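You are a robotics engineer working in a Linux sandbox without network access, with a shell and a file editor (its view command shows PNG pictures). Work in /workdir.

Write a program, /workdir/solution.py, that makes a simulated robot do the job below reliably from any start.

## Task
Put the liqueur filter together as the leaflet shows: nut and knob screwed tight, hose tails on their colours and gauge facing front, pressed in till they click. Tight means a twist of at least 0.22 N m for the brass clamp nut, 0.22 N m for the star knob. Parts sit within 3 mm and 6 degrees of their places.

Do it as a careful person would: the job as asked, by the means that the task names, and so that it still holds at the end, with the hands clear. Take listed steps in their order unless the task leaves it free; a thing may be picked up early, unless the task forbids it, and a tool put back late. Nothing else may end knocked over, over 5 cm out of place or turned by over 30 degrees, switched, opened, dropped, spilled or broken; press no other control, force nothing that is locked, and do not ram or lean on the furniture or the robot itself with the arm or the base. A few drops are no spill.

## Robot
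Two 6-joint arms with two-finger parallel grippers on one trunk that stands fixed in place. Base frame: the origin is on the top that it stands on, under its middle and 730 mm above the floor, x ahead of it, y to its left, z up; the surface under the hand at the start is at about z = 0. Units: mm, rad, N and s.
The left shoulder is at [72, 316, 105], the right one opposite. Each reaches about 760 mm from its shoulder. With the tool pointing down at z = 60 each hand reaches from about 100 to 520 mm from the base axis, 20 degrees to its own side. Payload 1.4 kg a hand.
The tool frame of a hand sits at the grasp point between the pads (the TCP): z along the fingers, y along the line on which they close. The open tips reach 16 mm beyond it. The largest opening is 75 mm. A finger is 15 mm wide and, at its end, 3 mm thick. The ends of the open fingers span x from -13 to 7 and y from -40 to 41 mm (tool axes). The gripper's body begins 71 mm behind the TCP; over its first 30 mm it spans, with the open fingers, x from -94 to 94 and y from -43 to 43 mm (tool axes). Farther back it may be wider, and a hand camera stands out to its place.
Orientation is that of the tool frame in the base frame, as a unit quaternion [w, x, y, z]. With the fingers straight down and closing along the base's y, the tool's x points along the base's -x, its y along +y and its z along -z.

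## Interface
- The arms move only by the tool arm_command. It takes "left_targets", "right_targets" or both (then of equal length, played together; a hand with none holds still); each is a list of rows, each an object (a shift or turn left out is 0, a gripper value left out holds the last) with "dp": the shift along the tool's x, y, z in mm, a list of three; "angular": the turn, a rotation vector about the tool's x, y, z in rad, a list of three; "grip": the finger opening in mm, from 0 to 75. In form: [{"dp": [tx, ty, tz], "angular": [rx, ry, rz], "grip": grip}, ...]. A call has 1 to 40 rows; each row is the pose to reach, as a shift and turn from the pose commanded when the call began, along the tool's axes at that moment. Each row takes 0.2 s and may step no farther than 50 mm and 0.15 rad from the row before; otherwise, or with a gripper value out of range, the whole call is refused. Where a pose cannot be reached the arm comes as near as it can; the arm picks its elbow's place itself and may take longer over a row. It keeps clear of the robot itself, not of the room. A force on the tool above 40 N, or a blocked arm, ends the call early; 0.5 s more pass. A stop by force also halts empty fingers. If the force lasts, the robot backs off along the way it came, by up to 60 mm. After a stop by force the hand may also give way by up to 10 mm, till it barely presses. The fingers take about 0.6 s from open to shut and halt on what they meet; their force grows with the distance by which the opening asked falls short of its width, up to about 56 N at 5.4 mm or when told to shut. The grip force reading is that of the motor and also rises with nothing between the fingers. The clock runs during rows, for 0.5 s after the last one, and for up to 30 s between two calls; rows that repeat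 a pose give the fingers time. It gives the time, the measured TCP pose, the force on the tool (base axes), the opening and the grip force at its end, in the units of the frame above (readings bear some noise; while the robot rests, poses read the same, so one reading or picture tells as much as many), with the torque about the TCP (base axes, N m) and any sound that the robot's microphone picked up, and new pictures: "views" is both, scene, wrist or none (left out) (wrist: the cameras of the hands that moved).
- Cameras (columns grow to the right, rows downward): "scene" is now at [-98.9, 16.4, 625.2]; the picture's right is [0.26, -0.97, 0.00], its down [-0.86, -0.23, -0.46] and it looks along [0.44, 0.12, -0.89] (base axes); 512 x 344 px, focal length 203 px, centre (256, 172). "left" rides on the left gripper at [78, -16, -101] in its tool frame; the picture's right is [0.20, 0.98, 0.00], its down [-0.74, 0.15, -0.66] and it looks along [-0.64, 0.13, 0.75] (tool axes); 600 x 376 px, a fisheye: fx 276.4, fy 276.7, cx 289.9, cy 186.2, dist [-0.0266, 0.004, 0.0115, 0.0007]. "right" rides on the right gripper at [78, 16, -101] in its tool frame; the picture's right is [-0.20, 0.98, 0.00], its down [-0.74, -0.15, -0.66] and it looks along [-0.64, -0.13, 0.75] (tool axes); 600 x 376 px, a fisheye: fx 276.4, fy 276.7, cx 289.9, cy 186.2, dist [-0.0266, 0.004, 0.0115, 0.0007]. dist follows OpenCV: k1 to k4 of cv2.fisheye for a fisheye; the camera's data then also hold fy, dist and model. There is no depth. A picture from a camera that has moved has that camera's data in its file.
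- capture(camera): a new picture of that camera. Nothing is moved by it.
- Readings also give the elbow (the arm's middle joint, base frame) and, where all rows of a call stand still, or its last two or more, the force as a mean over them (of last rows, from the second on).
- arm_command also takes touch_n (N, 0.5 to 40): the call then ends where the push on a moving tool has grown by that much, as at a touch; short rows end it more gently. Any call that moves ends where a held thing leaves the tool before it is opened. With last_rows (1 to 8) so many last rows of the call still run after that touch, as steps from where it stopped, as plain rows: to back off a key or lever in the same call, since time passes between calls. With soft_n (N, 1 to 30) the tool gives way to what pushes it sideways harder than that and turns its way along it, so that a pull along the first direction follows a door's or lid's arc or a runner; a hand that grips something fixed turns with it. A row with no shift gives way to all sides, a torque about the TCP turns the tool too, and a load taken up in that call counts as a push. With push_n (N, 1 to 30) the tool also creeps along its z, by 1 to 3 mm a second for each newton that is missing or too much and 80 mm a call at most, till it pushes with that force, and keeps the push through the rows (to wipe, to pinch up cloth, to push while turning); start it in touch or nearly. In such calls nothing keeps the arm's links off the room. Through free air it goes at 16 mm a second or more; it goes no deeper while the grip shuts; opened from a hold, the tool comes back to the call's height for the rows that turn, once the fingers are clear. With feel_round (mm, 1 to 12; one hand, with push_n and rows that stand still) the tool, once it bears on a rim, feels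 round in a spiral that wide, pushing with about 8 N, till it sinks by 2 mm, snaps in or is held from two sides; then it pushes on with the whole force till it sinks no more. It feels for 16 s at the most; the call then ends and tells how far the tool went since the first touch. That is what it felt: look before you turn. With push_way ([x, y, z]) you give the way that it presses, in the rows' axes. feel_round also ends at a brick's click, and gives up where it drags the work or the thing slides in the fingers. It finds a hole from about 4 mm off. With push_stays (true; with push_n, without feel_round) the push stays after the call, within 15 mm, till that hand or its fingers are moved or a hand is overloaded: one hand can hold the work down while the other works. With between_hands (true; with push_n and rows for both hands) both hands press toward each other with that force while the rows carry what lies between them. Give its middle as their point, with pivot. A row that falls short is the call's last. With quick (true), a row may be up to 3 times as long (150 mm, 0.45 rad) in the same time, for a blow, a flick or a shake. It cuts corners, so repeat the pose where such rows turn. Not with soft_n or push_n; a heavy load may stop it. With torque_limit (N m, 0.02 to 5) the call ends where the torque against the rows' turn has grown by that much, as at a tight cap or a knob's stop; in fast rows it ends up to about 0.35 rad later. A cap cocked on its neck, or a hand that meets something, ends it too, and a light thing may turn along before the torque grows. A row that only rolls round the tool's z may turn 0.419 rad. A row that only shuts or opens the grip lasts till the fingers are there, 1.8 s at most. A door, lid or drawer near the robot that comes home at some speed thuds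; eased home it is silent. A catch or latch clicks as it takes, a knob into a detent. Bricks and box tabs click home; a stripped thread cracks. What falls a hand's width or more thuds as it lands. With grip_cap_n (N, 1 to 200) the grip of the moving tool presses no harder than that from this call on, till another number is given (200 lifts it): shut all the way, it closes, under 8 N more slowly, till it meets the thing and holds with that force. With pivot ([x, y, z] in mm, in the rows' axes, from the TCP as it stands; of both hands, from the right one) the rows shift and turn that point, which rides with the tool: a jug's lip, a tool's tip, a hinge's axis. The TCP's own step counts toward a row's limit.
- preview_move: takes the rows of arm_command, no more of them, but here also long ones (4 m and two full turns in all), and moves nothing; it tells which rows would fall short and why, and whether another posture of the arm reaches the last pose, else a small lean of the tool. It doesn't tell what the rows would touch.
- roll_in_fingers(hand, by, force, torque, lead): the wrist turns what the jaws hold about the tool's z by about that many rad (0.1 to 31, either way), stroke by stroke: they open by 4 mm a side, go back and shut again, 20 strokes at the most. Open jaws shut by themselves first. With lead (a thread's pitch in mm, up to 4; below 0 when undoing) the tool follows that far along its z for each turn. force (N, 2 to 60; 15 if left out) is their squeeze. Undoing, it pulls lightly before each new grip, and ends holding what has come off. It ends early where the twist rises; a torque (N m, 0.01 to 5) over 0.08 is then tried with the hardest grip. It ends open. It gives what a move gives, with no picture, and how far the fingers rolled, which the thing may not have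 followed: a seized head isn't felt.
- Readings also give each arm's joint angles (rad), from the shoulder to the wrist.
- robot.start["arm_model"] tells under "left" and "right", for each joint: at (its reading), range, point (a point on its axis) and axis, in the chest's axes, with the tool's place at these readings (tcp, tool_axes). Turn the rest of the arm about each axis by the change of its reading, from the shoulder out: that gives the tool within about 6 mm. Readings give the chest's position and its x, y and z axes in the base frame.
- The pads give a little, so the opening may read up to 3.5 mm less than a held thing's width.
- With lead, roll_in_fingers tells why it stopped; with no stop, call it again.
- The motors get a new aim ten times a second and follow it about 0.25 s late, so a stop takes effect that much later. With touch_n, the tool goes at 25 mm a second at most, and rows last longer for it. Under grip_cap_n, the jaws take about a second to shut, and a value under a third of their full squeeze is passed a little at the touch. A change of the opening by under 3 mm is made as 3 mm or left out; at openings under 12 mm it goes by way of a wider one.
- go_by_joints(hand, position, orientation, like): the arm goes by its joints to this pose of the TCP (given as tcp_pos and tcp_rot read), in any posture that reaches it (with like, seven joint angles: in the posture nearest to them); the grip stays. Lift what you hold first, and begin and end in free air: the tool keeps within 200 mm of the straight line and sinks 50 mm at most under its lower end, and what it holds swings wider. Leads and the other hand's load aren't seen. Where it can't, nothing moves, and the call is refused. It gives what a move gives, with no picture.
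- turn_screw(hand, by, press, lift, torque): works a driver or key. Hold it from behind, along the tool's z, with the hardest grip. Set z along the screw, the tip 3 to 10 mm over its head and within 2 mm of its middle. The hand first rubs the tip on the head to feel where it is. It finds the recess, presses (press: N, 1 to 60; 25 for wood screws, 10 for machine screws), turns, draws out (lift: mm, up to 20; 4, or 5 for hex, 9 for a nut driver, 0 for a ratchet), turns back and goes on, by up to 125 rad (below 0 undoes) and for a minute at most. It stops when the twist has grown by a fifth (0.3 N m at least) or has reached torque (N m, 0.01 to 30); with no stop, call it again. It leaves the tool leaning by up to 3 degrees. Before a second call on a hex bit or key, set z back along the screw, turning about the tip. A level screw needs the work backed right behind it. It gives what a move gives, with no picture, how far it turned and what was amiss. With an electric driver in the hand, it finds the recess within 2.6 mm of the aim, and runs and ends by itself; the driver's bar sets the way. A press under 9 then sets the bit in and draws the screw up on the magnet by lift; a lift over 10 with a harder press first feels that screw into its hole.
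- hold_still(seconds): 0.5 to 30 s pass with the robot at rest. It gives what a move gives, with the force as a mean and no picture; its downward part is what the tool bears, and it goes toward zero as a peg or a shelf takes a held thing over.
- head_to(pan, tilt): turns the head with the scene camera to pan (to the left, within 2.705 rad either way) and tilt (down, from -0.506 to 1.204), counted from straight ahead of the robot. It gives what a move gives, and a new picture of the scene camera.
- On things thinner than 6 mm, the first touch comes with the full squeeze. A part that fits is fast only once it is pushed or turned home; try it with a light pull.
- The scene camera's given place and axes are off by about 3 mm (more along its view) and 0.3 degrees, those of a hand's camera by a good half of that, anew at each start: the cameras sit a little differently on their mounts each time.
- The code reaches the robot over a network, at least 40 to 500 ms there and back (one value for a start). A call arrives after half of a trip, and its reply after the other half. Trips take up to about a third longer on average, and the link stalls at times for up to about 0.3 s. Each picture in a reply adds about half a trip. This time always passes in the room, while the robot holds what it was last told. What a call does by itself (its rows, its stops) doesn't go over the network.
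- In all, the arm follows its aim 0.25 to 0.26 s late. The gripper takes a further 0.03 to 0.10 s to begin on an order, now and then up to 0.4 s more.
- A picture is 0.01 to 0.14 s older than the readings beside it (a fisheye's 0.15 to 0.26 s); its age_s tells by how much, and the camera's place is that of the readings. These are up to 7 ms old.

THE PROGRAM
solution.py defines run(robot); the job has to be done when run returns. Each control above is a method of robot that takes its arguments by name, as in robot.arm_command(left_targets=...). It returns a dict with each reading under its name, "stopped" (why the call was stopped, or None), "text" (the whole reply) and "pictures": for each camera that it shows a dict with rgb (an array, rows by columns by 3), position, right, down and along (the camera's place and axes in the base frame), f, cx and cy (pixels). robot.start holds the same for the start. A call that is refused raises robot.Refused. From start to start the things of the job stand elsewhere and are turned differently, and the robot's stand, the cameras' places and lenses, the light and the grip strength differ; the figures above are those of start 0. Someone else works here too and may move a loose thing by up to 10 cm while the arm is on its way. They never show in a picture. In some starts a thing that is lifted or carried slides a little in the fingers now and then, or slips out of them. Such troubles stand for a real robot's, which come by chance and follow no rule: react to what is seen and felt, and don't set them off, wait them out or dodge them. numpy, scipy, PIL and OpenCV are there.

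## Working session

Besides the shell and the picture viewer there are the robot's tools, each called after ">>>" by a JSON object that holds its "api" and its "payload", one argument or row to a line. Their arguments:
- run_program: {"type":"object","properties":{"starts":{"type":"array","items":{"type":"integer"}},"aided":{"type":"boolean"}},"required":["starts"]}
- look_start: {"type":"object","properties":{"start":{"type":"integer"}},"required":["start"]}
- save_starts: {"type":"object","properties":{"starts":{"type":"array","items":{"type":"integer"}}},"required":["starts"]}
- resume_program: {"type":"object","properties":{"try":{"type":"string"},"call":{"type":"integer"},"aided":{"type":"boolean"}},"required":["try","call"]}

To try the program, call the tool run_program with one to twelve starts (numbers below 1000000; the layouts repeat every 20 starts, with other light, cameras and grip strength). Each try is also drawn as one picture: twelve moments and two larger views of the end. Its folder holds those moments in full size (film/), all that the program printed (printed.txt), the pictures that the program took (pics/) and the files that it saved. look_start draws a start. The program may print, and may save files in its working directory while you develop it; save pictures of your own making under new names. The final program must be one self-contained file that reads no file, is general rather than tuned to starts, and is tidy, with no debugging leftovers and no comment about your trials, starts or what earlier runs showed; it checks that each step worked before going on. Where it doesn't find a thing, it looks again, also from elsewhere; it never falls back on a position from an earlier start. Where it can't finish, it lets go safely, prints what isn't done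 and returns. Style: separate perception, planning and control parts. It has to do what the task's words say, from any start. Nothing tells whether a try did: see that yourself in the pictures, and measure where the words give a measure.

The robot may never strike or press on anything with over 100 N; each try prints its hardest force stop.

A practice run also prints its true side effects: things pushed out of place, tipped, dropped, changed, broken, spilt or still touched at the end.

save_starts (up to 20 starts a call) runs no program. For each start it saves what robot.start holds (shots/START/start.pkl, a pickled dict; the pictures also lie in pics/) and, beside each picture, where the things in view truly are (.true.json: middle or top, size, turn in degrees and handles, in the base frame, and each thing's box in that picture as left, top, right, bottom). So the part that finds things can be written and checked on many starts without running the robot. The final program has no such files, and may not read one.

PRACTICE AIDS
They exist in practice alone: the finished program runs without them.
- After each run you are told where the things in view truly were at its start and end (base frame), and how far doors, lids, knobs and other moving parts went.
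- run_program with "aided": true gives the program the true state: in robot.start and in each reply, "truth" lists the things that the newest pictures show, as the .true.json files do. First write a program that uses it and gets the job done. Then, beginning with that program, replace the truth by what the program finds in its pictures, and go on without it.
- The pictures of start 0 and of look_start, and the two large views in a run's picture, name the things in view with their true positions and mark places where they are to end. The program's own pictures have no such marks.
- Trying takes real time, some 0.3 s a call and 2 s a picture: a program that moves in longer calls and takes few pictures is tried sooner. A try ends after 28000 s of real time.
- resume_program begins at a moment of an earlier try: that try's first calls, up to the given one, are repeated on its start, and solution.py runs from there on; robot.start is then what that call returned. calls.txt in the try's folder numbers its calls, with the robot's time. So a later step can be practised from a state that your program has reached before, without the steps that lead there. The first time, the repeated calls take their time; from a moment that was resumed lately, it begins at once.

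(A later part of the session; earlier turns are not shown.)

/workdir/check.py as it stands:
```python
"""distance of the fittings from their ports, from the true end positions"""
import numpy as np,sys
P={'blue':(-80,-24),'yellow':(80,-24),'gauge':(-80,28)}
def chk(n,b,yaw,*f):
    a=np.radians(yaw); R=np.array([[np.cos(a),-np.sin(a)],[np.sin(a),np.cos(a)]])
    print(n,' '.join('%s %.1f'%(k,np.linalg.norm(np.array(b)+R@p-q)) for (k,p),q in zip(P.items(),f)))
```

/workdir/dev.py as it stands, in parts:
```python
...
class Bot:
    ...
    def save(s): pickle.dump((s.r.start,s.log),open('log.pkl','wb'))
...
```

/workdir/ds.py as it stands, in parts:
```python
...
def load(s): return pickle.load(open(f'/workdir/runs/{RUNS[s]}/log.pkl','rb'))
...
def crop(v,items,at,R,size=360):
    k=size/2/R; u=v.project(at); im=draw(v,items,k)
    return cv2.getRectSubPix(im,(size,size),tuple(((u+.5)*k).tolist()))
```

View /workdir/runs/063_start1035/film.png

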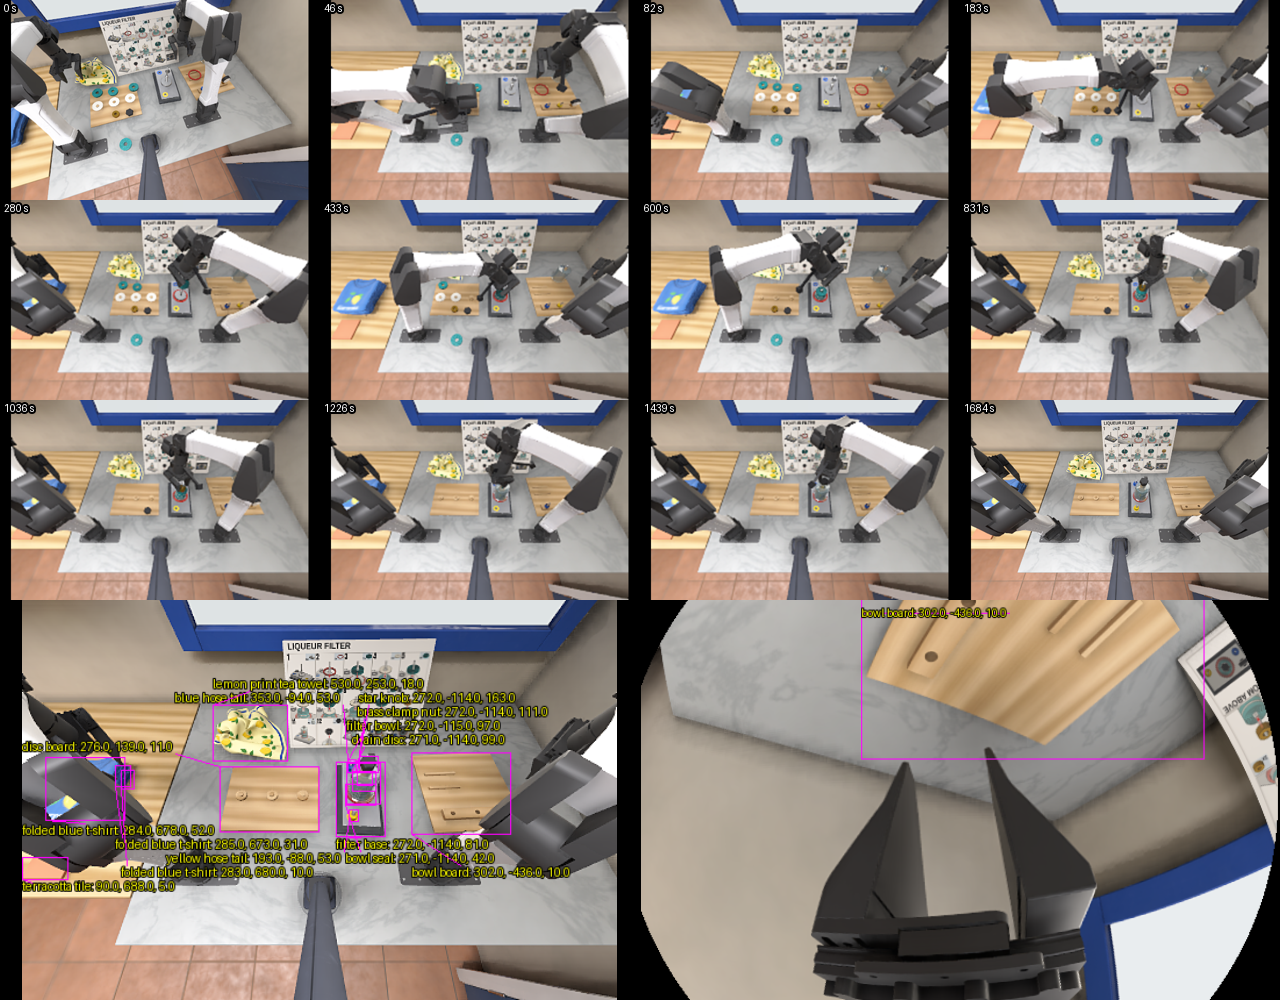

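```bash
cd /workdir; python3 -c "
from check import chk
chk(1032,(291,104),-77,(250,177),(284,21),(301,188))
chk(1033,(312,-171),103,(354,-243),(316,-88),(303,-256))
chk(1034,(170,-13),-89,(146,67),(147,-93),(197,67))
chk(1035,(272,-114),178,(353,-94),(193,-88))
"; ls runs/063_start1035 runs/063_start1035/film; grep -n -i "click" runs/063_start1035/calls.txt | tail -5; tail -25 runs/063_start1035/calls.txt | cut -c1-220; grep -n -i "stop\|block" runs/063_start1033/calls.txt | cut -c1-260 | head -30
```

```text
1032 blue 0.6 yellow 1.6 gauge 0.8
1033 blue 0.8 yellow 1.4 gauge 0.8
1034 blue 1.5 yellow 0.6 gauge 0.6
1035 blue 1.2 yellow 0.8
runs/063_start1035:
calls.txt
film
film.png
pics
printed.txt
solution.py

runs/063_start1035/film:
00_0s.png
01_46s.png
02_82s.png
03_183s.png
04_280s.png
05_433s.png
06_600s.png
07_831s.png
08_1036s.png
09_1226s.png
10_1439s.png
11_1684s.png
435 1611.5 s arm_command
436 1616.4 s arm_command
437 1621.3 s arm_command
438 1626.2 s arm_command
439 1628.3 s arm_command
440 1630.4 s arm_command
441 1632.4 s arm_command
442 1634.5 s arm_command
443 1639.1 s arm_command
444 1642.5 s arm_command
445 1647.1 s arm_command
446 1651.2 s arm_command
447 1657.7 s arm_command
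448 1660.2 s arm_command
449 1662.3 s arm_command
450 1664.5 s arm_command
451 1666.8 s arm_command
452 1668.9 s arm_command
453 1671.4 s arm_command
454 1672.5 s arm_command
455 1674.8 s arm_command
456 1676.1 s go_by_joints
457 1679.1 s arm_command
458 1683.1 s arm_command
459 1684.2 s go_by_joints
```

```bash
cd /workdir; ls runs/063_start1035/pics | grep png | tail -8; python3 -c "
from PIL import Image
import glob
f=sorted(glob.glob('runs/063_start1035/pics/*.png'))[-4:]
ims=[Image.open(x).convert('RGB') for x in f]
e=Image.open('runs/063_start1035/film/11_1684s.png').convert('RGB'); print(e.size)
W=Image.new('RGB',(1800,752))
for i,m in enumerate(ims): W.paste(m,((i%2)*600,(i//2)*376))
w,h=e.size
W.paste(e.crop((int(w*.48),int(h*.33),int(w*.66),int(h*.65))).resize((600,720),Image.LANCZOS),(1200,0))
W.save('/tmp/end1035.png')"
```

```text
491_right.png
494_right.png
495_right.png
498_right.png
502_right.png
503_right.png
505_right.png
514_right.png
(640, 400)
```

View /tmp/end1035.png

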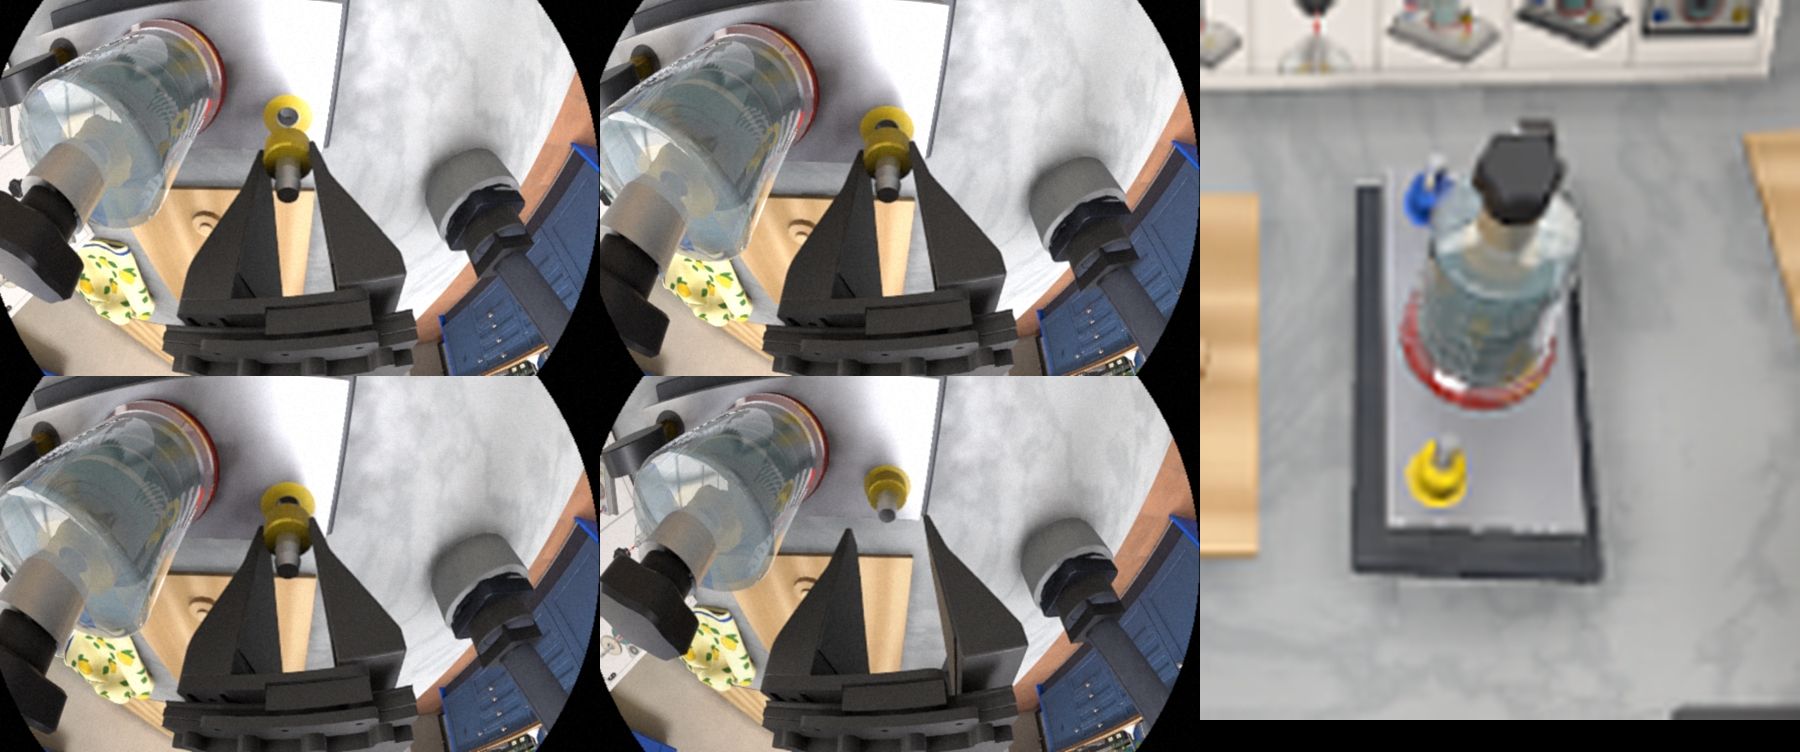

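```bash
cd /workdir; grep -n "stopped on its way" -B22 -A6 solution.py | head -150; echo ------; grep -n "^def run" -B75 -A30 solution.py
```

```text
2234-    def raise_arms(self):
2235-        for arm in self.arms:
2236-            high = raised(arm, arm.q, 200)
2237-            arm.follow([*np.linspace(arm.q, high, 5)[1:], *np.linspace(high, arm.parking, 12)[1:]], grip=75)
2238-
2239-    def travel(self, arm, goal, grip=None, picture=True):
2240-        """Takes the arm to a posture by a free way. Gives the last reply."""
2241-        if goal is None:
2242-            raise Trouble("a place is out of reach")
2243-        space, width = Space(self.world, arm), max(arm.width, grip or 0)
2244-        stops = space.route(arm.q, goal, width, arm.load)
2245-        tight = [space.gap(q, width, arm.load) < 27 for q in stops]
2246-        path = []
2247-        for i in range(1, len(stops)):
2248-            path += list(np.linspace(stops[i - 1], stops[i], 13)[1:])
2249-            last = i == len(stops) - 1
2250-            if last or any(tight[i - 1:i + 2]):
2251-                near = len(path) == 12 and norm(arm.chain.pose(stops[i]).p - arm.pose.p) < 90
2252-                options = {"rest": 1, "views": "wrist"} if last and picture else {}
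2253-                reply, path = arm.follow(path, 20 if near else 35, grip=grip, **options), []
2254-                if reply["short"]:
2255-                    arm.back_off()
2256:                    raise Trouble(f"the {arm.hand} arm was stopped on its way")
2257-        return reply
2258-
2259-    def park(self, arm):
2260-        if np.abs(arm.parking - arm.q).max() > 0.06:
2261-            self.travel(arm, arm.parking, picture=False)
2262-
------
2884-        steps += [step("put on the clamp nut", self.stack, NUT, NUT_SEAT + THREAD_TRAVEL + 2, 6),
2885-                  step("tighten the clamp nut", self.tighten, NUT, NUT_SEAT, NUT_SEAT + 12.5, 8),
2886-                  step("put on the bowl", self.stack, BOWL, BOWL_SEAT, 4),
2887-                  step("start the star knob", self.start_knob),
2888-                  step("tighten the star knob", self.tighten, KNOB, KNOB_SEAT, KNOB_SEAT + 20, -3)]
2889-        return steps + [step(f"press in the {kind.name}", self.plug, kind) for kind in FITTINGS]
2890-
2891-    # ---------------------------------------------------------------- when things go wrong
2892-
2893-    def free_hand(self, arm):
2894-        """Gets a hand clear. A load is lifted off the rod, and laid down for a new grasp if this one is in doubt."""
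2895-        if arm.push.any():
2896-            arm.relax()
2897-        if arm.load and not arm.holds():
2898-            self.last_seen[arm.load.kind] = arm.pose.p
2899-            arm.release(opened(arm.held_width))
2900-        if arm.load and self.world.on_rod(arm.pose @ arm.load.pose):
2901-            arm.line(arm.pose.shifted(UP * (ROD_TOP + 9 - (arm.pose @ arm.load.pose).p[2])), 10)
2902-        self.park(arm)
2903-        arm.resync()
2904-        arm.mishaps += bool(arm.load)
2905-        if arm.load and (not self.see_load(arm, self.look(arm)) or arm.mishaps == 2):
2906-            self.put_down(arm, *self.refuges(arm)[-2:])
2907-            self.park(arm)
2908-
2909-    def recover(self, trouble):
2910-        """Takes note of what was lost, gets the hands clear and checks where the base stands."""
2911-        if isinstance(trouble, Lost):
2912-            self.last_seen[trouble.kind] = trouble.place
2913-        if self.last_hold:
2914-            self.setbacks.holds.append(self.last_hold)
2915-        if not any(arm.load for arm in self.arms):
2916-            self.last_hold = None
2917-        for arm in self.arms:
2918-            self.free_hand(arm)
2919-        base = self.world.base and self.locate_base()
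2920-        if base and (norm(base.p - self.world.base.p) > 10 or abs(wrap(base.yaw - self.world.base.yaw)) > 5):
2921-            self.world.move_base(base)
2922-
2923-    def attempt(self, name, action, tries=None):
2924-        """Tries a step until it works; tells whether it did."""
2925-        trouble = self.last_hold = None
2926-        self.setbacks.holds.clear()
2927-        for _ in range(tries or self.TRIES):
2928-            try:
2929-                if trouble:
2930-                    self.recover(trouble)
2931-                action()
2932-                return True
2933-            except Exception as new:
2934-                trouble = new
2935-                print(f"{name}: {trouble}")
2936-        return False
2937-
2938-    def finish(self):
2939-        """Sets down whatever is still held and takes the hands clear."""
2940-        for arm in self.arms:
2941-            self.attempt("take the hand clear", lambda: self.free_hand(arm), 3)
2942-        for arm in self.arms:
2943-            self.attempt("set down a part", lambda: arm.load and self.put_down(arm, *self.refuges(arm)), 3)
2944-            self.attempt("take the hand clear", lambda: self.park(arm), 3)
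2945-
2946-    def work(self):
2947-        """Goes through the steps. Each needs those before it, except that no fitting needs another."""
2948-        steps = self.steps()
2949-        ordered, free = steps[:-len(FITTINGS)], steps[-len(FITTINGS):]
2950-        self.raise_arms()
2951-        done = list(takewhile(lambda step: self.attempt(*step), ordered))
2952-        if done == ordered:
2953-            done += [step for step in free if self.attempt(*step)]
2954-        self.finish()
2955-        undone = [step[0] for step in steps if step not in done]
2956-        print("Not done: " + ", ".join(undone) if undone else "The filter is put together.")
2957-
2958-
2959:def run(robot):
2960-    Job(robot).work()
```

```bash
cd /workdir; sed -n 1,40p solution.py; ls /tmp/*leaf* *leaf* pics/*leaf* 2>/dev/null; awk '{printf "%s:%s:%s ", $1,$2,$4} END{print ""}' runs/063_start1033/calls.txt | sed 's/arm_command/a/g; s/go_by_joints/J/g' | cut -c1-6000
```

```text
"""Puts the liqueur filter together as its leaflet shows.

Geometry and models describe the robot and the parts. Perception fits those models to the cameras'
pictures. Planning chooses grasps and free ways. Control moves the soft arms. The job goes through
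the leaflet's steps, checks each one and tries again where it did not work.
"""
from copy import copy
from dataclasses import dataclass, replace
from functools import cached_property, lru_cache, partial
from itertools import islice, product, takewhile

import cv2
import numpy as np
from scipy.optimize import least_squares
from scipy.sparse.csgraph import dijkstra
from scipy.spatial import ConvexHull, cKDTree
from scipy.spatial.transform import Rotation

# ======================================================================================
# Geometry
# ======================================================================================

EX, EY, UP = np.eye(3)
DOWN = np.diag([-1.0, 1, -1])
HANDS = ("left", "right")


def vec(*values):
    return np.array(values, float)


def unit(v):
    return v / (np.linalg.norm(v, axis=-1, keepdims=True) + 1e-12)


def norm(v):
    return float(np.linalg.norm(v))


def cross(a, b):
1:3.6:a 2:6.5:a 3:7.8:head_to 4:14.3:a 5:16.3:a 6:18.9:a 7:24.1:a 8:26.5:a 9:29.0:a 10:31.7:a 11:33.9:a 12:40.2:a 13:43.3:a 14:46.0:a 15:48.4:a 16:51.0:a 17:54.8:a 18:57.8:a 19:60.2:a 20:62.6:a 21:66.0:a 22:68.0:a 23:70.4:a 24:73.4:a 25:76.1:a 26:79.7:a 27:81.6:a 28:84.0:a 29:87.1:a 30:121.5:a 31:127.4:a 32:131.1:a 33:132.2:a 34:134.3:a 35:136.6:a 36:138.9:a 37:141.0:a 38:143.3:a 39:144.6:a 40:146.7:a 41:150.1:a 42:151.3:head_to 43:155.0:head_to 44:158.6:J 45:160.9:a 46:165.6:a 47:170.7:a 48:172.8:a 49:174.7:a 50:178.2:a 51:180.2:a 52:184.4:a 53:190.1:a 54:194.0:a 55:197.9:a 56:203.0:a 57:204.1:a 58:206.2:a 59:208.4:J 60:211.3:a 61:216.0:a 62:220.7:a 63:222.6:a 64:224.5:a 65:227.2:a 66:229.1:a 67:233.4:a 68:238.1:a 69:243.9:a 70:252.7:a 71:259.2:a 72:260.4:a 73:262.6:a 74:265.0:J 75:268.4:a 76:273.0:a 77:278.1:a 78:280.4:a 79:282.3:a 80:285.0:a 81:287.1:a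 82:291.4:a 83:296.1:a 84:301.9:a 85:310.6:a 86:317.1:a 87:318.4:a 88:320.5:a 89:322.4:J 90:325.5:a 91:330.2:a 92:335.2:a 93:336.9:a 94:338.9:a 95:342.2:a 96:344.1:a 97:348.4:a 98:353.1:a 99:358.9:a 100:367.8:a 101:374.1:a 102:375.3:a 103:377.4:a 104:379.4:J 105:382.9:a 106:387.6:a 107:392.4:a 108:394.6:a 109:396.6:a 110:399.6:a 111:401.6:a 112:405.8:a 113:410.5:a 114:416.3:a 115:425.1:a 116:431.6:a 117:432.9:a 118:435.0:a 119:436.8:J 120:442.1:a 121:446.7:a 122:451.8:a 123:453.5:a 124:455.4:a 125:457.4:a 126:460.7:a 127:462.6:a 128:466.9:a 129:471.6:a 130:477.4:a 131:486.2:a 132:492.7:a 133:494.0:a 134:496.2:a 135:498.0:J 136:502.4:a 137:507.0:a 138:511.7:a 139:514.0:a 140:515.9:a 141:520.2:a 142:521.2:J 143:521.4:preview_move 144:521.6:preview_move 145:521.8:preview_move 146:522.0:preview_move 147:522.2:preview_move 148:523.1:J 149:524.0:J 150:524.9:a 151:526.2:a 152:530.1:a 153:531.0:J 154:532.2:head_to 155:534.8:head_to 156:538.5:a 157:540.7:a 158:546.1:J 159:548.6:a 160:553.3:a 161:558.3:a 162:560.6:a 163:562.5:a 164:565.6:a 165:567.5:a 166:571.8:a 167:575.7:a 168:580.4:a 169:586.2:a 170:595.0:a 171:601.5:a 172:602.8:a 173:604.9:a 174:612.4:a 175:613.3:J 176:616.6:a 177:621.7:a 178:626.8:a 179:628.5:a 180:630.4:a 181:634.3:a 182:636.2:a 183:640.5:a 184:644.4:a 185:649.1:a 186:655.0:a 187:663.8:a 188:671.0:a 189:672.4:a 190:674.5:a 191:680.3:a 192:681.2:J 193:686.6:a 194:691.2:a 195:696.3:a 196:698.2:a 197:700.1:a 198:703.2:a 199:705.1:a 200:709.4:a 201:713.2:a 202:717.9:a 203:722.9:a 204:724.0:a 205:726.2:a 206:728.8:a 207:733.5:a 208:737.2:a 209:740.7:a 210:743.2:a 211:750.7:a 212:751.8:a 213:757.3:a 214:759.4:a 215:767.0:a 216:768.1:a 217:773.6:a 218:775.7:a 219:783.6:a 220:784.7:a 221:790.4:a 222:792.7:a 223:800.2:a 224:801.3:a 225:807.1:a 226:809.2:a 227:816.3:a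 228:817.4:a 229:822.9:a 230:825.0:a 231:832.5:a 232:833.6:a 233:839.1:a 234:841.2:a 235:848.4:a 236:849.5:a 237:855.0:a 238:857.1:a 239:864.2:a 240:865.3:a 241:871.0:a 242:873.1:a 243:880.6:a 244:881.7:a 245:887.3:a 246:889.4:a 247:896.5:a 248:897.6:a 249:903.1:a 250:905.2:a 251:913.1:a 252:914.2:a 253:919.7:a 254:921.8:a 255:929.0:a 256:930.1:a 257:935.6:a 258:937.9:a 259:939.5:a 260:940.4:J 261:941.5:a 262:943.8:a 263:945.9:a 264:947.5:a 265:948.8:a 266:950.1:a 267:951.4:a 268:952.7:a 269:954.0:a 270:955.3:a 271:956.6:a 272:957.9:a 273:958.8:a 274:959.9:a 275:960.8:a 276:962.5:a 277:964.6:a 278:967.1:a 279:970.4:a 280:971.6:head_to 281:973.0:J 282:975.1:a 283:979.8:a 284:984.5:a 285:986.5:a 286:988.5:a 287:991.3:a 288:995.0:a 289:999.3:a 290:1003.0:a 291:1008.1:a 292:1012.1:a 293:1016.9:a 294:1020.9:a 295:1025.3:a 296:1034.0:a 297:1040.6:a 298:1045.3:a 299:1046.5:a 300:1048.6:a 301:1050.7:J 302:1052.6:a 303:1055.3:a 304:1059.9:a 305:1064.6:a 306:1066.3:a 307:1068.2:a 308:1070.9:a 309:1072.8:a 310:1077.1:a 311:1081.0:a 312:1084.9:a 313:1090.8:a 314:1094.3:a 315:1096.4:a 316:1097.3:a 317:1099.1:a 318:1100.2:a 319:1102.3:a 320:1104.8:a 321:1107.0:a 322:1112.0:a 323:1115.5:a 324:1117.8:a 325:1127.7:a 326:1128.8:a 327:1134.4:a 328:1136.3:a 329:1146.2:a 330:1147.3:a 331:1152.8:a 332:1154.7:a 333:1165.0:a 334:1166.1:a 335:1171.6:a 336:1173.5:a 337:1181.5:a 338:1182.6:a 339:1188.2:a 340:1190.3:a 341:1198.2:a 342:1199.3:a 343:1204.8:a 344:1206.7:a 345:1213.8:a 346:1214.9:a 347:1220.4:a 348:1222.3:a 349:1229.8:a 350:1230.9:a 351:1236.5:a 352:1238.3:a 353:1245.9:a 354:1246.8:a 355:1252.4:a 356:1254.5:a 357:1261.7:a 358:1262.8:a 359:1268.3:a 360:1270.2:a 361:1277.4:a 362:1278.5:a 363:1284.0:a 364:1286.1:a 365:1293.6:a 366:1294.7:a 367:1300.2:a 368:1302.1:a 369:1307.3:a 370:1308.2:J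 371:1309.3:a 372:1312.0:a 373:1314.3:a 374:1315.4:a 375:1316.7:a 376:1318.0:a 377:1319.3:a 378:1320.6:a 379:1321.5:a 380:1322.4:a 381:1323.3:a 382:1325.2:a 383:1327.3:a 384:1330.8:a 385:1332.0:head_to 386:1333.1:J 387:1338.2:a 388:1342.9:a 389:1347.5:a 390:1349.2:a 391:1351.2:a 392:1352.2:a 393:1353.8:a 394:1360.5:a 395:1364.8:a 396:1368.7:a 397:1374.6:a 398:1376.7:a 399:1378.8:a 400:1380.7:a 401:1382.6:a 402:1384.5:a 403:1387.7:a 404:1388.8:a 405:1390.8:a 406:1403.5:J 407:1405.7:a 408:1407.6:a 409:1412.4:a 410:1417.1:a 411:1419.0:a 412:1420.9:a 413:1423.6:a 414:1425.5:a 415:1428.4:a 416:1430.7:a 417:1435.3:a 418:1439.9:a 419:1441.0:a 420:1443.1:a 421:1448.7:a 422:1453.2:a 423:1454.1:J 424:1460.3:a 425:1466.5:a 426:1467.4:J 427:1468.3:J 428:1469.5:head_to 429:1475.3:J 430:1481.4:a 431:1486.2:a 432:1490.9:a 433:1493.0:a 434:1494.9:a 435:1496.5:a 436:1498.1:a 437:1504.6:a 438:1508.9:a 439:1512.8:a 440:1516.7:a 441:1520.6:a 442:1526.5:a 443:1527.6:a 444:1529.8:a 445:1536.2:a 446:1537.1:J 447:1541.0:a 448:1542.9:a 449:1548.0:a 450:1552.7:a 451:1554.4:a 452:1556.3:a 453:1558.0:a 454:1560.2:a 455:1565.1:a 456:1567.4:a 457:1571.7:a 458:1575.7:a 459:1579.6:a 460:1583.5:a 461:1589.8:a 462:1592.1:a 463:1594.0:a 464:1596.1:a 465:1598.2:a 466:1600.1:a 467:1602.0:a 468:1604.7:a 469:1605.8:a 470:1608.0:a 471:1610.2:J 472:1611.8:a 473:1614.7:a 474:1619.4:a 475:1624.5:a 476:1626.4:a 477:1628.3:a 478:1629.4:a 479:1631.0:a 480:1635.5:a 481:1637.4:a 482:1641.7:a 483:1648.0:a 484:1650.3:a 485:1652.2:a 486:1654.3:a 487:1656
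```

View /workdir/runs/063_start1033/film.png

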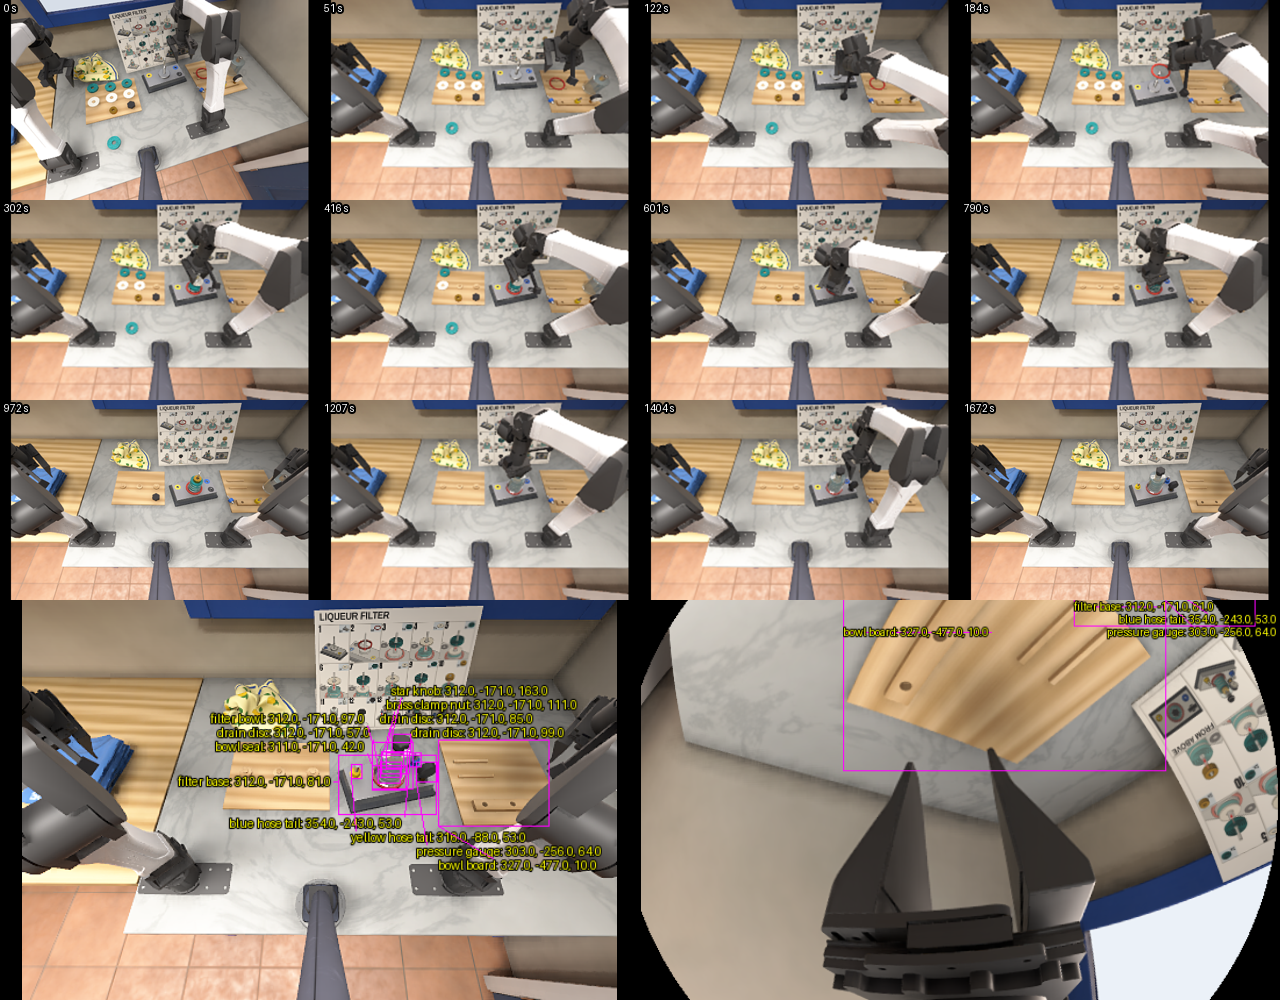

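```bash
cd /workdir; ls runs/063_start1033/pics | grep png | awk -F_ '$1>=145 && $1<=185' | tr '\n' ' '; echo; cat runs/063_start1033/pics/$(ls runs/063_start1033/pics | grep json | sed -n 60p) | head -c 600; echo; grep -n "FITTINGS *=" -B3 -A3 solution.py; grep -n "def follow" -A60 solution.py | head -130
```

```text
145_right.png 149_right.png 151_right.png 153_right.png 155_right.png 158_right.png 161_right.png 162_right.png 164_right.png 167_right.png 170_right.png 172_right.png 173_right.png 176_right.png 177_right.png 
{"position": [176.9, -222.9, 199.4], "right": [-0.2893, 0.9464, 0.144], "down": [0.3793, -0.0248, 0.9249], "along": [0.8788, 0.3222, -0.3519], "f": 276.4, "cx": 289.9, "cy": 186.2, "fy": 276.7, "dist": [-0.0266, 0.004, 0.0115, 0.0007], "model": "fisheye", "age_s": 0.234}
515-YELLOW = Kind("yellow tail", tail_shape("yellow"), ("yellow",), (0, 12), 8, TAIL_RESTS, support=0.52, lies=(SIDEWAYS,))
516-GAUGE = Kind("gauge", gauge_shape(), ("dark", "white"), (0, 17), 36.8, GAUGE_RESTS, round=False,
517-             lies=(spin(EX, 90), spin(EX, -90), spin(EY, 69), spin(EY, -69)), tilts=(69, 130, 165))
518:FITTINGS = (GAUGE, BLUE, YELLOW)
519-LOOSE_IN_PORT = {GAUGE: UP * 1.0, BLUE: UP * 4.0, YELLOW: UP * 4.0}
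520-KINDS = (SEAL, DISC, PAD, NUT, KNOB, BOWL, BLUE, YELLOW, GAUGE)
521-STACK = (DISC, PAD, DISC, PAD, DISC, PAD, DISC)
2096:    def follow(self, path, pace=35.0, rest=0, push=(0, 0, 0), dither=False, **options):
2097-        """Follows joint waypoints at a pace in mm per row.
2098-
2099-        Each joint is led by what it gives under the force with which the tool is to push at the
2100-        end, and by its friction. A dither that fades at the end frees the joints of friction instead.
2101-        """
2102-        path = np.array([self.q, *path])
2103-        poses = [self.chain.pose(q) for q in path]
2104-        steps = np.array([b.minus(a) for a, b in zip(poses, poses[1:])])
2105-        lengths = np.maximum(np.linalg.norm(steps[:, :3], axis=1), np.linalg.norm(steps[:, 3:], axis=1) * 280)
2106-        along, growth = np.r_[0, np.cumsum(lengths + 1e-6)], vec(*push) - self.push
2107-        rows = int(max(along[-1] / pace, norm(growth) / 3)) + 1
2108-        shares = np.r_[0.35, np.arange(1, rows), rows - 0.35, rows] / rows if rows > 1 else np.ones(1)
2109-        swings = np.zeros(len(shares))
2110-        if dither:
2111-            swings = np.repeat([0.75] * (rows // 2) + list(self.FADE) + [0], 2)[:-1]
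2112-            swings *= (-1) ** (np.arange(len(swings))[::-1] + 1 >> 1)
2113-            shares = np.minimum(np.arange(1, len(swings) + 1) / rows, 1)
2114-        aims, last, rocking = [], path[0], self.rocking(path[-1])
2115-        for share, swung in zip(shares, swings):
2116-            q = vec(*[np.interp(share * along[-1], along, angles) for angles in path.T])
2117-            self.way = np.where(np.abs(q - last) > 6e-4, np.sign(q - last), self.way) * (not dither)
2118-            wanted = q - self.offset + (self.FRICTION + self.BACKLASH) * self.way + self.sag + rocking * swung
2119-            wanted += self.give(q, self.push + growth * share)
2120-            aims.append(self.model.pose(np.clip(wanted, self.chain.low + 0.004, self.chain.high - 0.004)))
2121-            last = q
2122-        self.push = vec(*push)
2123-        return self.send(aims + aims[-1:] * rest, **options)
2124-
2125-    def line(self, goal, pace=15.0, **options):
2126-        """Moves the tool straight to a pose."""
2127-        path = straight(self, self.pose, goal)
2128-        if path is None:
2129-            raise Trouble("a straight move is out of reach")
2130-        return self.follow(path, pace, **options)
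2131-
2132-    def settle(self, goal, tolerance=1.0, tries=2, pace=8.0, **options):
2133-        """Moves straight to a pose in free air and learns how far the arm sags there."""
2134-        for _ in range(tries):
2135-            reply = self.line(goal, pace, dither=True, **options)
2136-            if reply["short"]:
2137-                break
2138-            self.sag = np.clip(self.sag + 0.85 * (self.chain.solve(goal) - self.q), -0.05, 0.05)
2139-            if norm(self.pose(UP * 20) - goal(UP * 20)) <= tolerance:
2140-                break
2141-        return reply
2142-
2143-    def stir(self, pose, radius, sink, **options):
2144-        """Moves the tool level through a pose's middle, in ever new directions, while it slowly sinks to it."""
2145-        ends = [spin(UP, 49 * (i // 2)) @ EX * radius * (-1) ** ((i + 1) // 2) + UP * sink * (1 - i / 35) for i in range(36)]
2146-        path = [self.chain.solve(pose.shifted(end)) for end in ends + [0 * UP]]
2147-        return self.follow([q for q in path if q is not None], 0.8 * radius, rest=1, **options)
2148-
2149-    def stay(self, rows=1, **options):
2150-        return self.send([self.aim] * rows, **options)
2151-
2152-    def view(self, reply=None):
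2153-        """The hand camera's picture from a reply, or a new one, with the camera at its true place."""
2154-        reply = reply or self.link.call("capture", camera=self.hand)
2155-        picture = reply["pictures"][self.hand]
2156-        return self.view_at(picture, self.true_joints(camera_pose(picture) @ self.given_mount.inv) - self.offset, self.width)
```

```bash
cd /workdir; ls runs | head -8; ls runs/001*/pics | grep png | head -30; ls runs/002*/pics | grep png | head -30; ls pics | head -20
```

```text
003_start0
004_start0
005_start0
006_start5
007_start5
008_start14
008_start25
008_start9ls: cannot access 'runs/001*/pics': No such file or directory
ls: cannot access 'runs/002*/pics': No such file or directory
```

```bash
cd /workdir; ls runs/003_start0/pics runs/004_start0/pics runs/005_start0/pics | grep -v json | tr '\n' ' '; echo; head -40 runs/003_start0/solution.py; python3 - <<'E'
import json,glob
for f in sorted(glob.glob('runs/063_start1033/pics/*.json')):
    n=int(f.split('/')[-1].split('_')[0])
    if 130<=n<=165: print(f.split('/')[-1], json.load(open(f))['position'])
E
```

```text
from dev import *
CAM={'left':np.array([78,-16,-101.]),'right':np.array([78,16,-101.])}
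def run(robot):
    b=Bot(robot)
    n=np.array([-0.885,0,0.465]); up=np.array([0.465,0,0.885])
    b.move('left',[230,400,200],ori(0,25),tag='up')
    for s,ys in((250,(290,200,120)),(170,(120,200,290)),(110,(290,250))):
        for y in ys:
            c=np.array([476,y,0])+up*s+n*160
            R=ori(-8,42); b.move('left',c-R@CAM['left'],R,views='wrist',tag=f'leaf{s}_{y}')
    b.move('left',[260,420,200],ori(0,25),tag='up')
    b.move('right',[300,-250,220],ori(0,25),tag='up')
    for s,ys in((250,(40,-40)),(170,(-40,40)),(110,(20,-40))):
        for y in ys:
            c=np.array([476,y,0])+up*s+n*160
            R=ori(8,42); b.move('right',c-R@CAM['right'],R,views='wrist',tag=f'leaf{s}_{y}')
    b.save()
131_right.json [195.8, -212.6, 159.0]
134_right.json [176.9, -222.9, 199.4]
136_right.json [251.6, 3.8, 152.6]
137_right.json [260.1, 16.0, 123.0]
141_right.json [266.5, 26.1, 127.5]
143_right.json [203.8, -208.8, 262.3]
144_right.json [204.7, -207.9, 252.0]
145_right.json [205.2, -207.2, 228.6]
149_right.json [203.6, -208.9, 170.9]
151_right.json [191.5, -216.0, 212.8]
153_right.json [125.0, -33.0, 109.5]
155_right.json [123.0, -10.3, 81.4]
158_right.json [119.4, 4.7, 83.8]
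161_right.json [187.0, -217.0, 237.9]
162_right.json [189.3, -216.0, 228.2]
164_right.json [189.2, -216.2, 205.9]ls: cannot access 'runs/003_start0/pics': No such file or directory
ls: cannot access 'runs/004_start0/pics': No such file or directory
ls: cannot access 'runs/005_start0/pics': No such file or directory
```

```bash
cd /workdir; python3 - <<'E'
import json,glob
from PIL import Image, ImageDraw
fs=[f for f in sorted(glob.glob('runs/063_start1033/pics/*.png')) if 170<=int(f.split('/')[-1].split('_')[0])<=215]
for f in fs: print(f.split('/')[-1], json.load(open(f[:-3]+'json'))['position'])
fs=fs[:12]
W=Image.new('RGB',(1800,376*4))
for i,f in enumerate(fs):
    m=Image.open(f).convert('RGB'); ImageDraw.Draw(m).text((5,5),f.split('/')[-1],fill='yellow'); W.paste(m,((i%3)*600,(i//3)*376))
W.save('/tmp/stop1033.png')
E
```

```text
170_right.png [168.9, -229.3, 184.5]
172_right.png [236.7, 69.4, 117.8]
173_right.png [250.9, 88.7, 92.2]
176_right.png [258.0, 102.9, 98.9]
177_right.png [260.5, -165.3, 229.1]
191_scene.png [-93.7, 0.0, 628.3]
192_scene.png [-93.7, 0.0, 628.3]
193_right.png [200.4, -204.5, 271.9]
194_right.png [139.3, -151.0, 273.1]
196_right.png [354.5, -119.5, 173.3]
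197_right.png [355.1, -118.5, 140.9]
200_right.png [354.4, -117.6, 138.2]
203_right.png [344.3, -222.2, 305.0]
204_right.png [344.8, -221.4, 293.7]
205_right.png [345.8, -219.4, 295.2]
206_right.png [345.9, -219.8, 273.3]
209_right.png [345.6, -220.6, 216.5]
212_right.png [336.5, -215.3, 260.4]
215_left.png [250.6, 222.1, 101.9]
```

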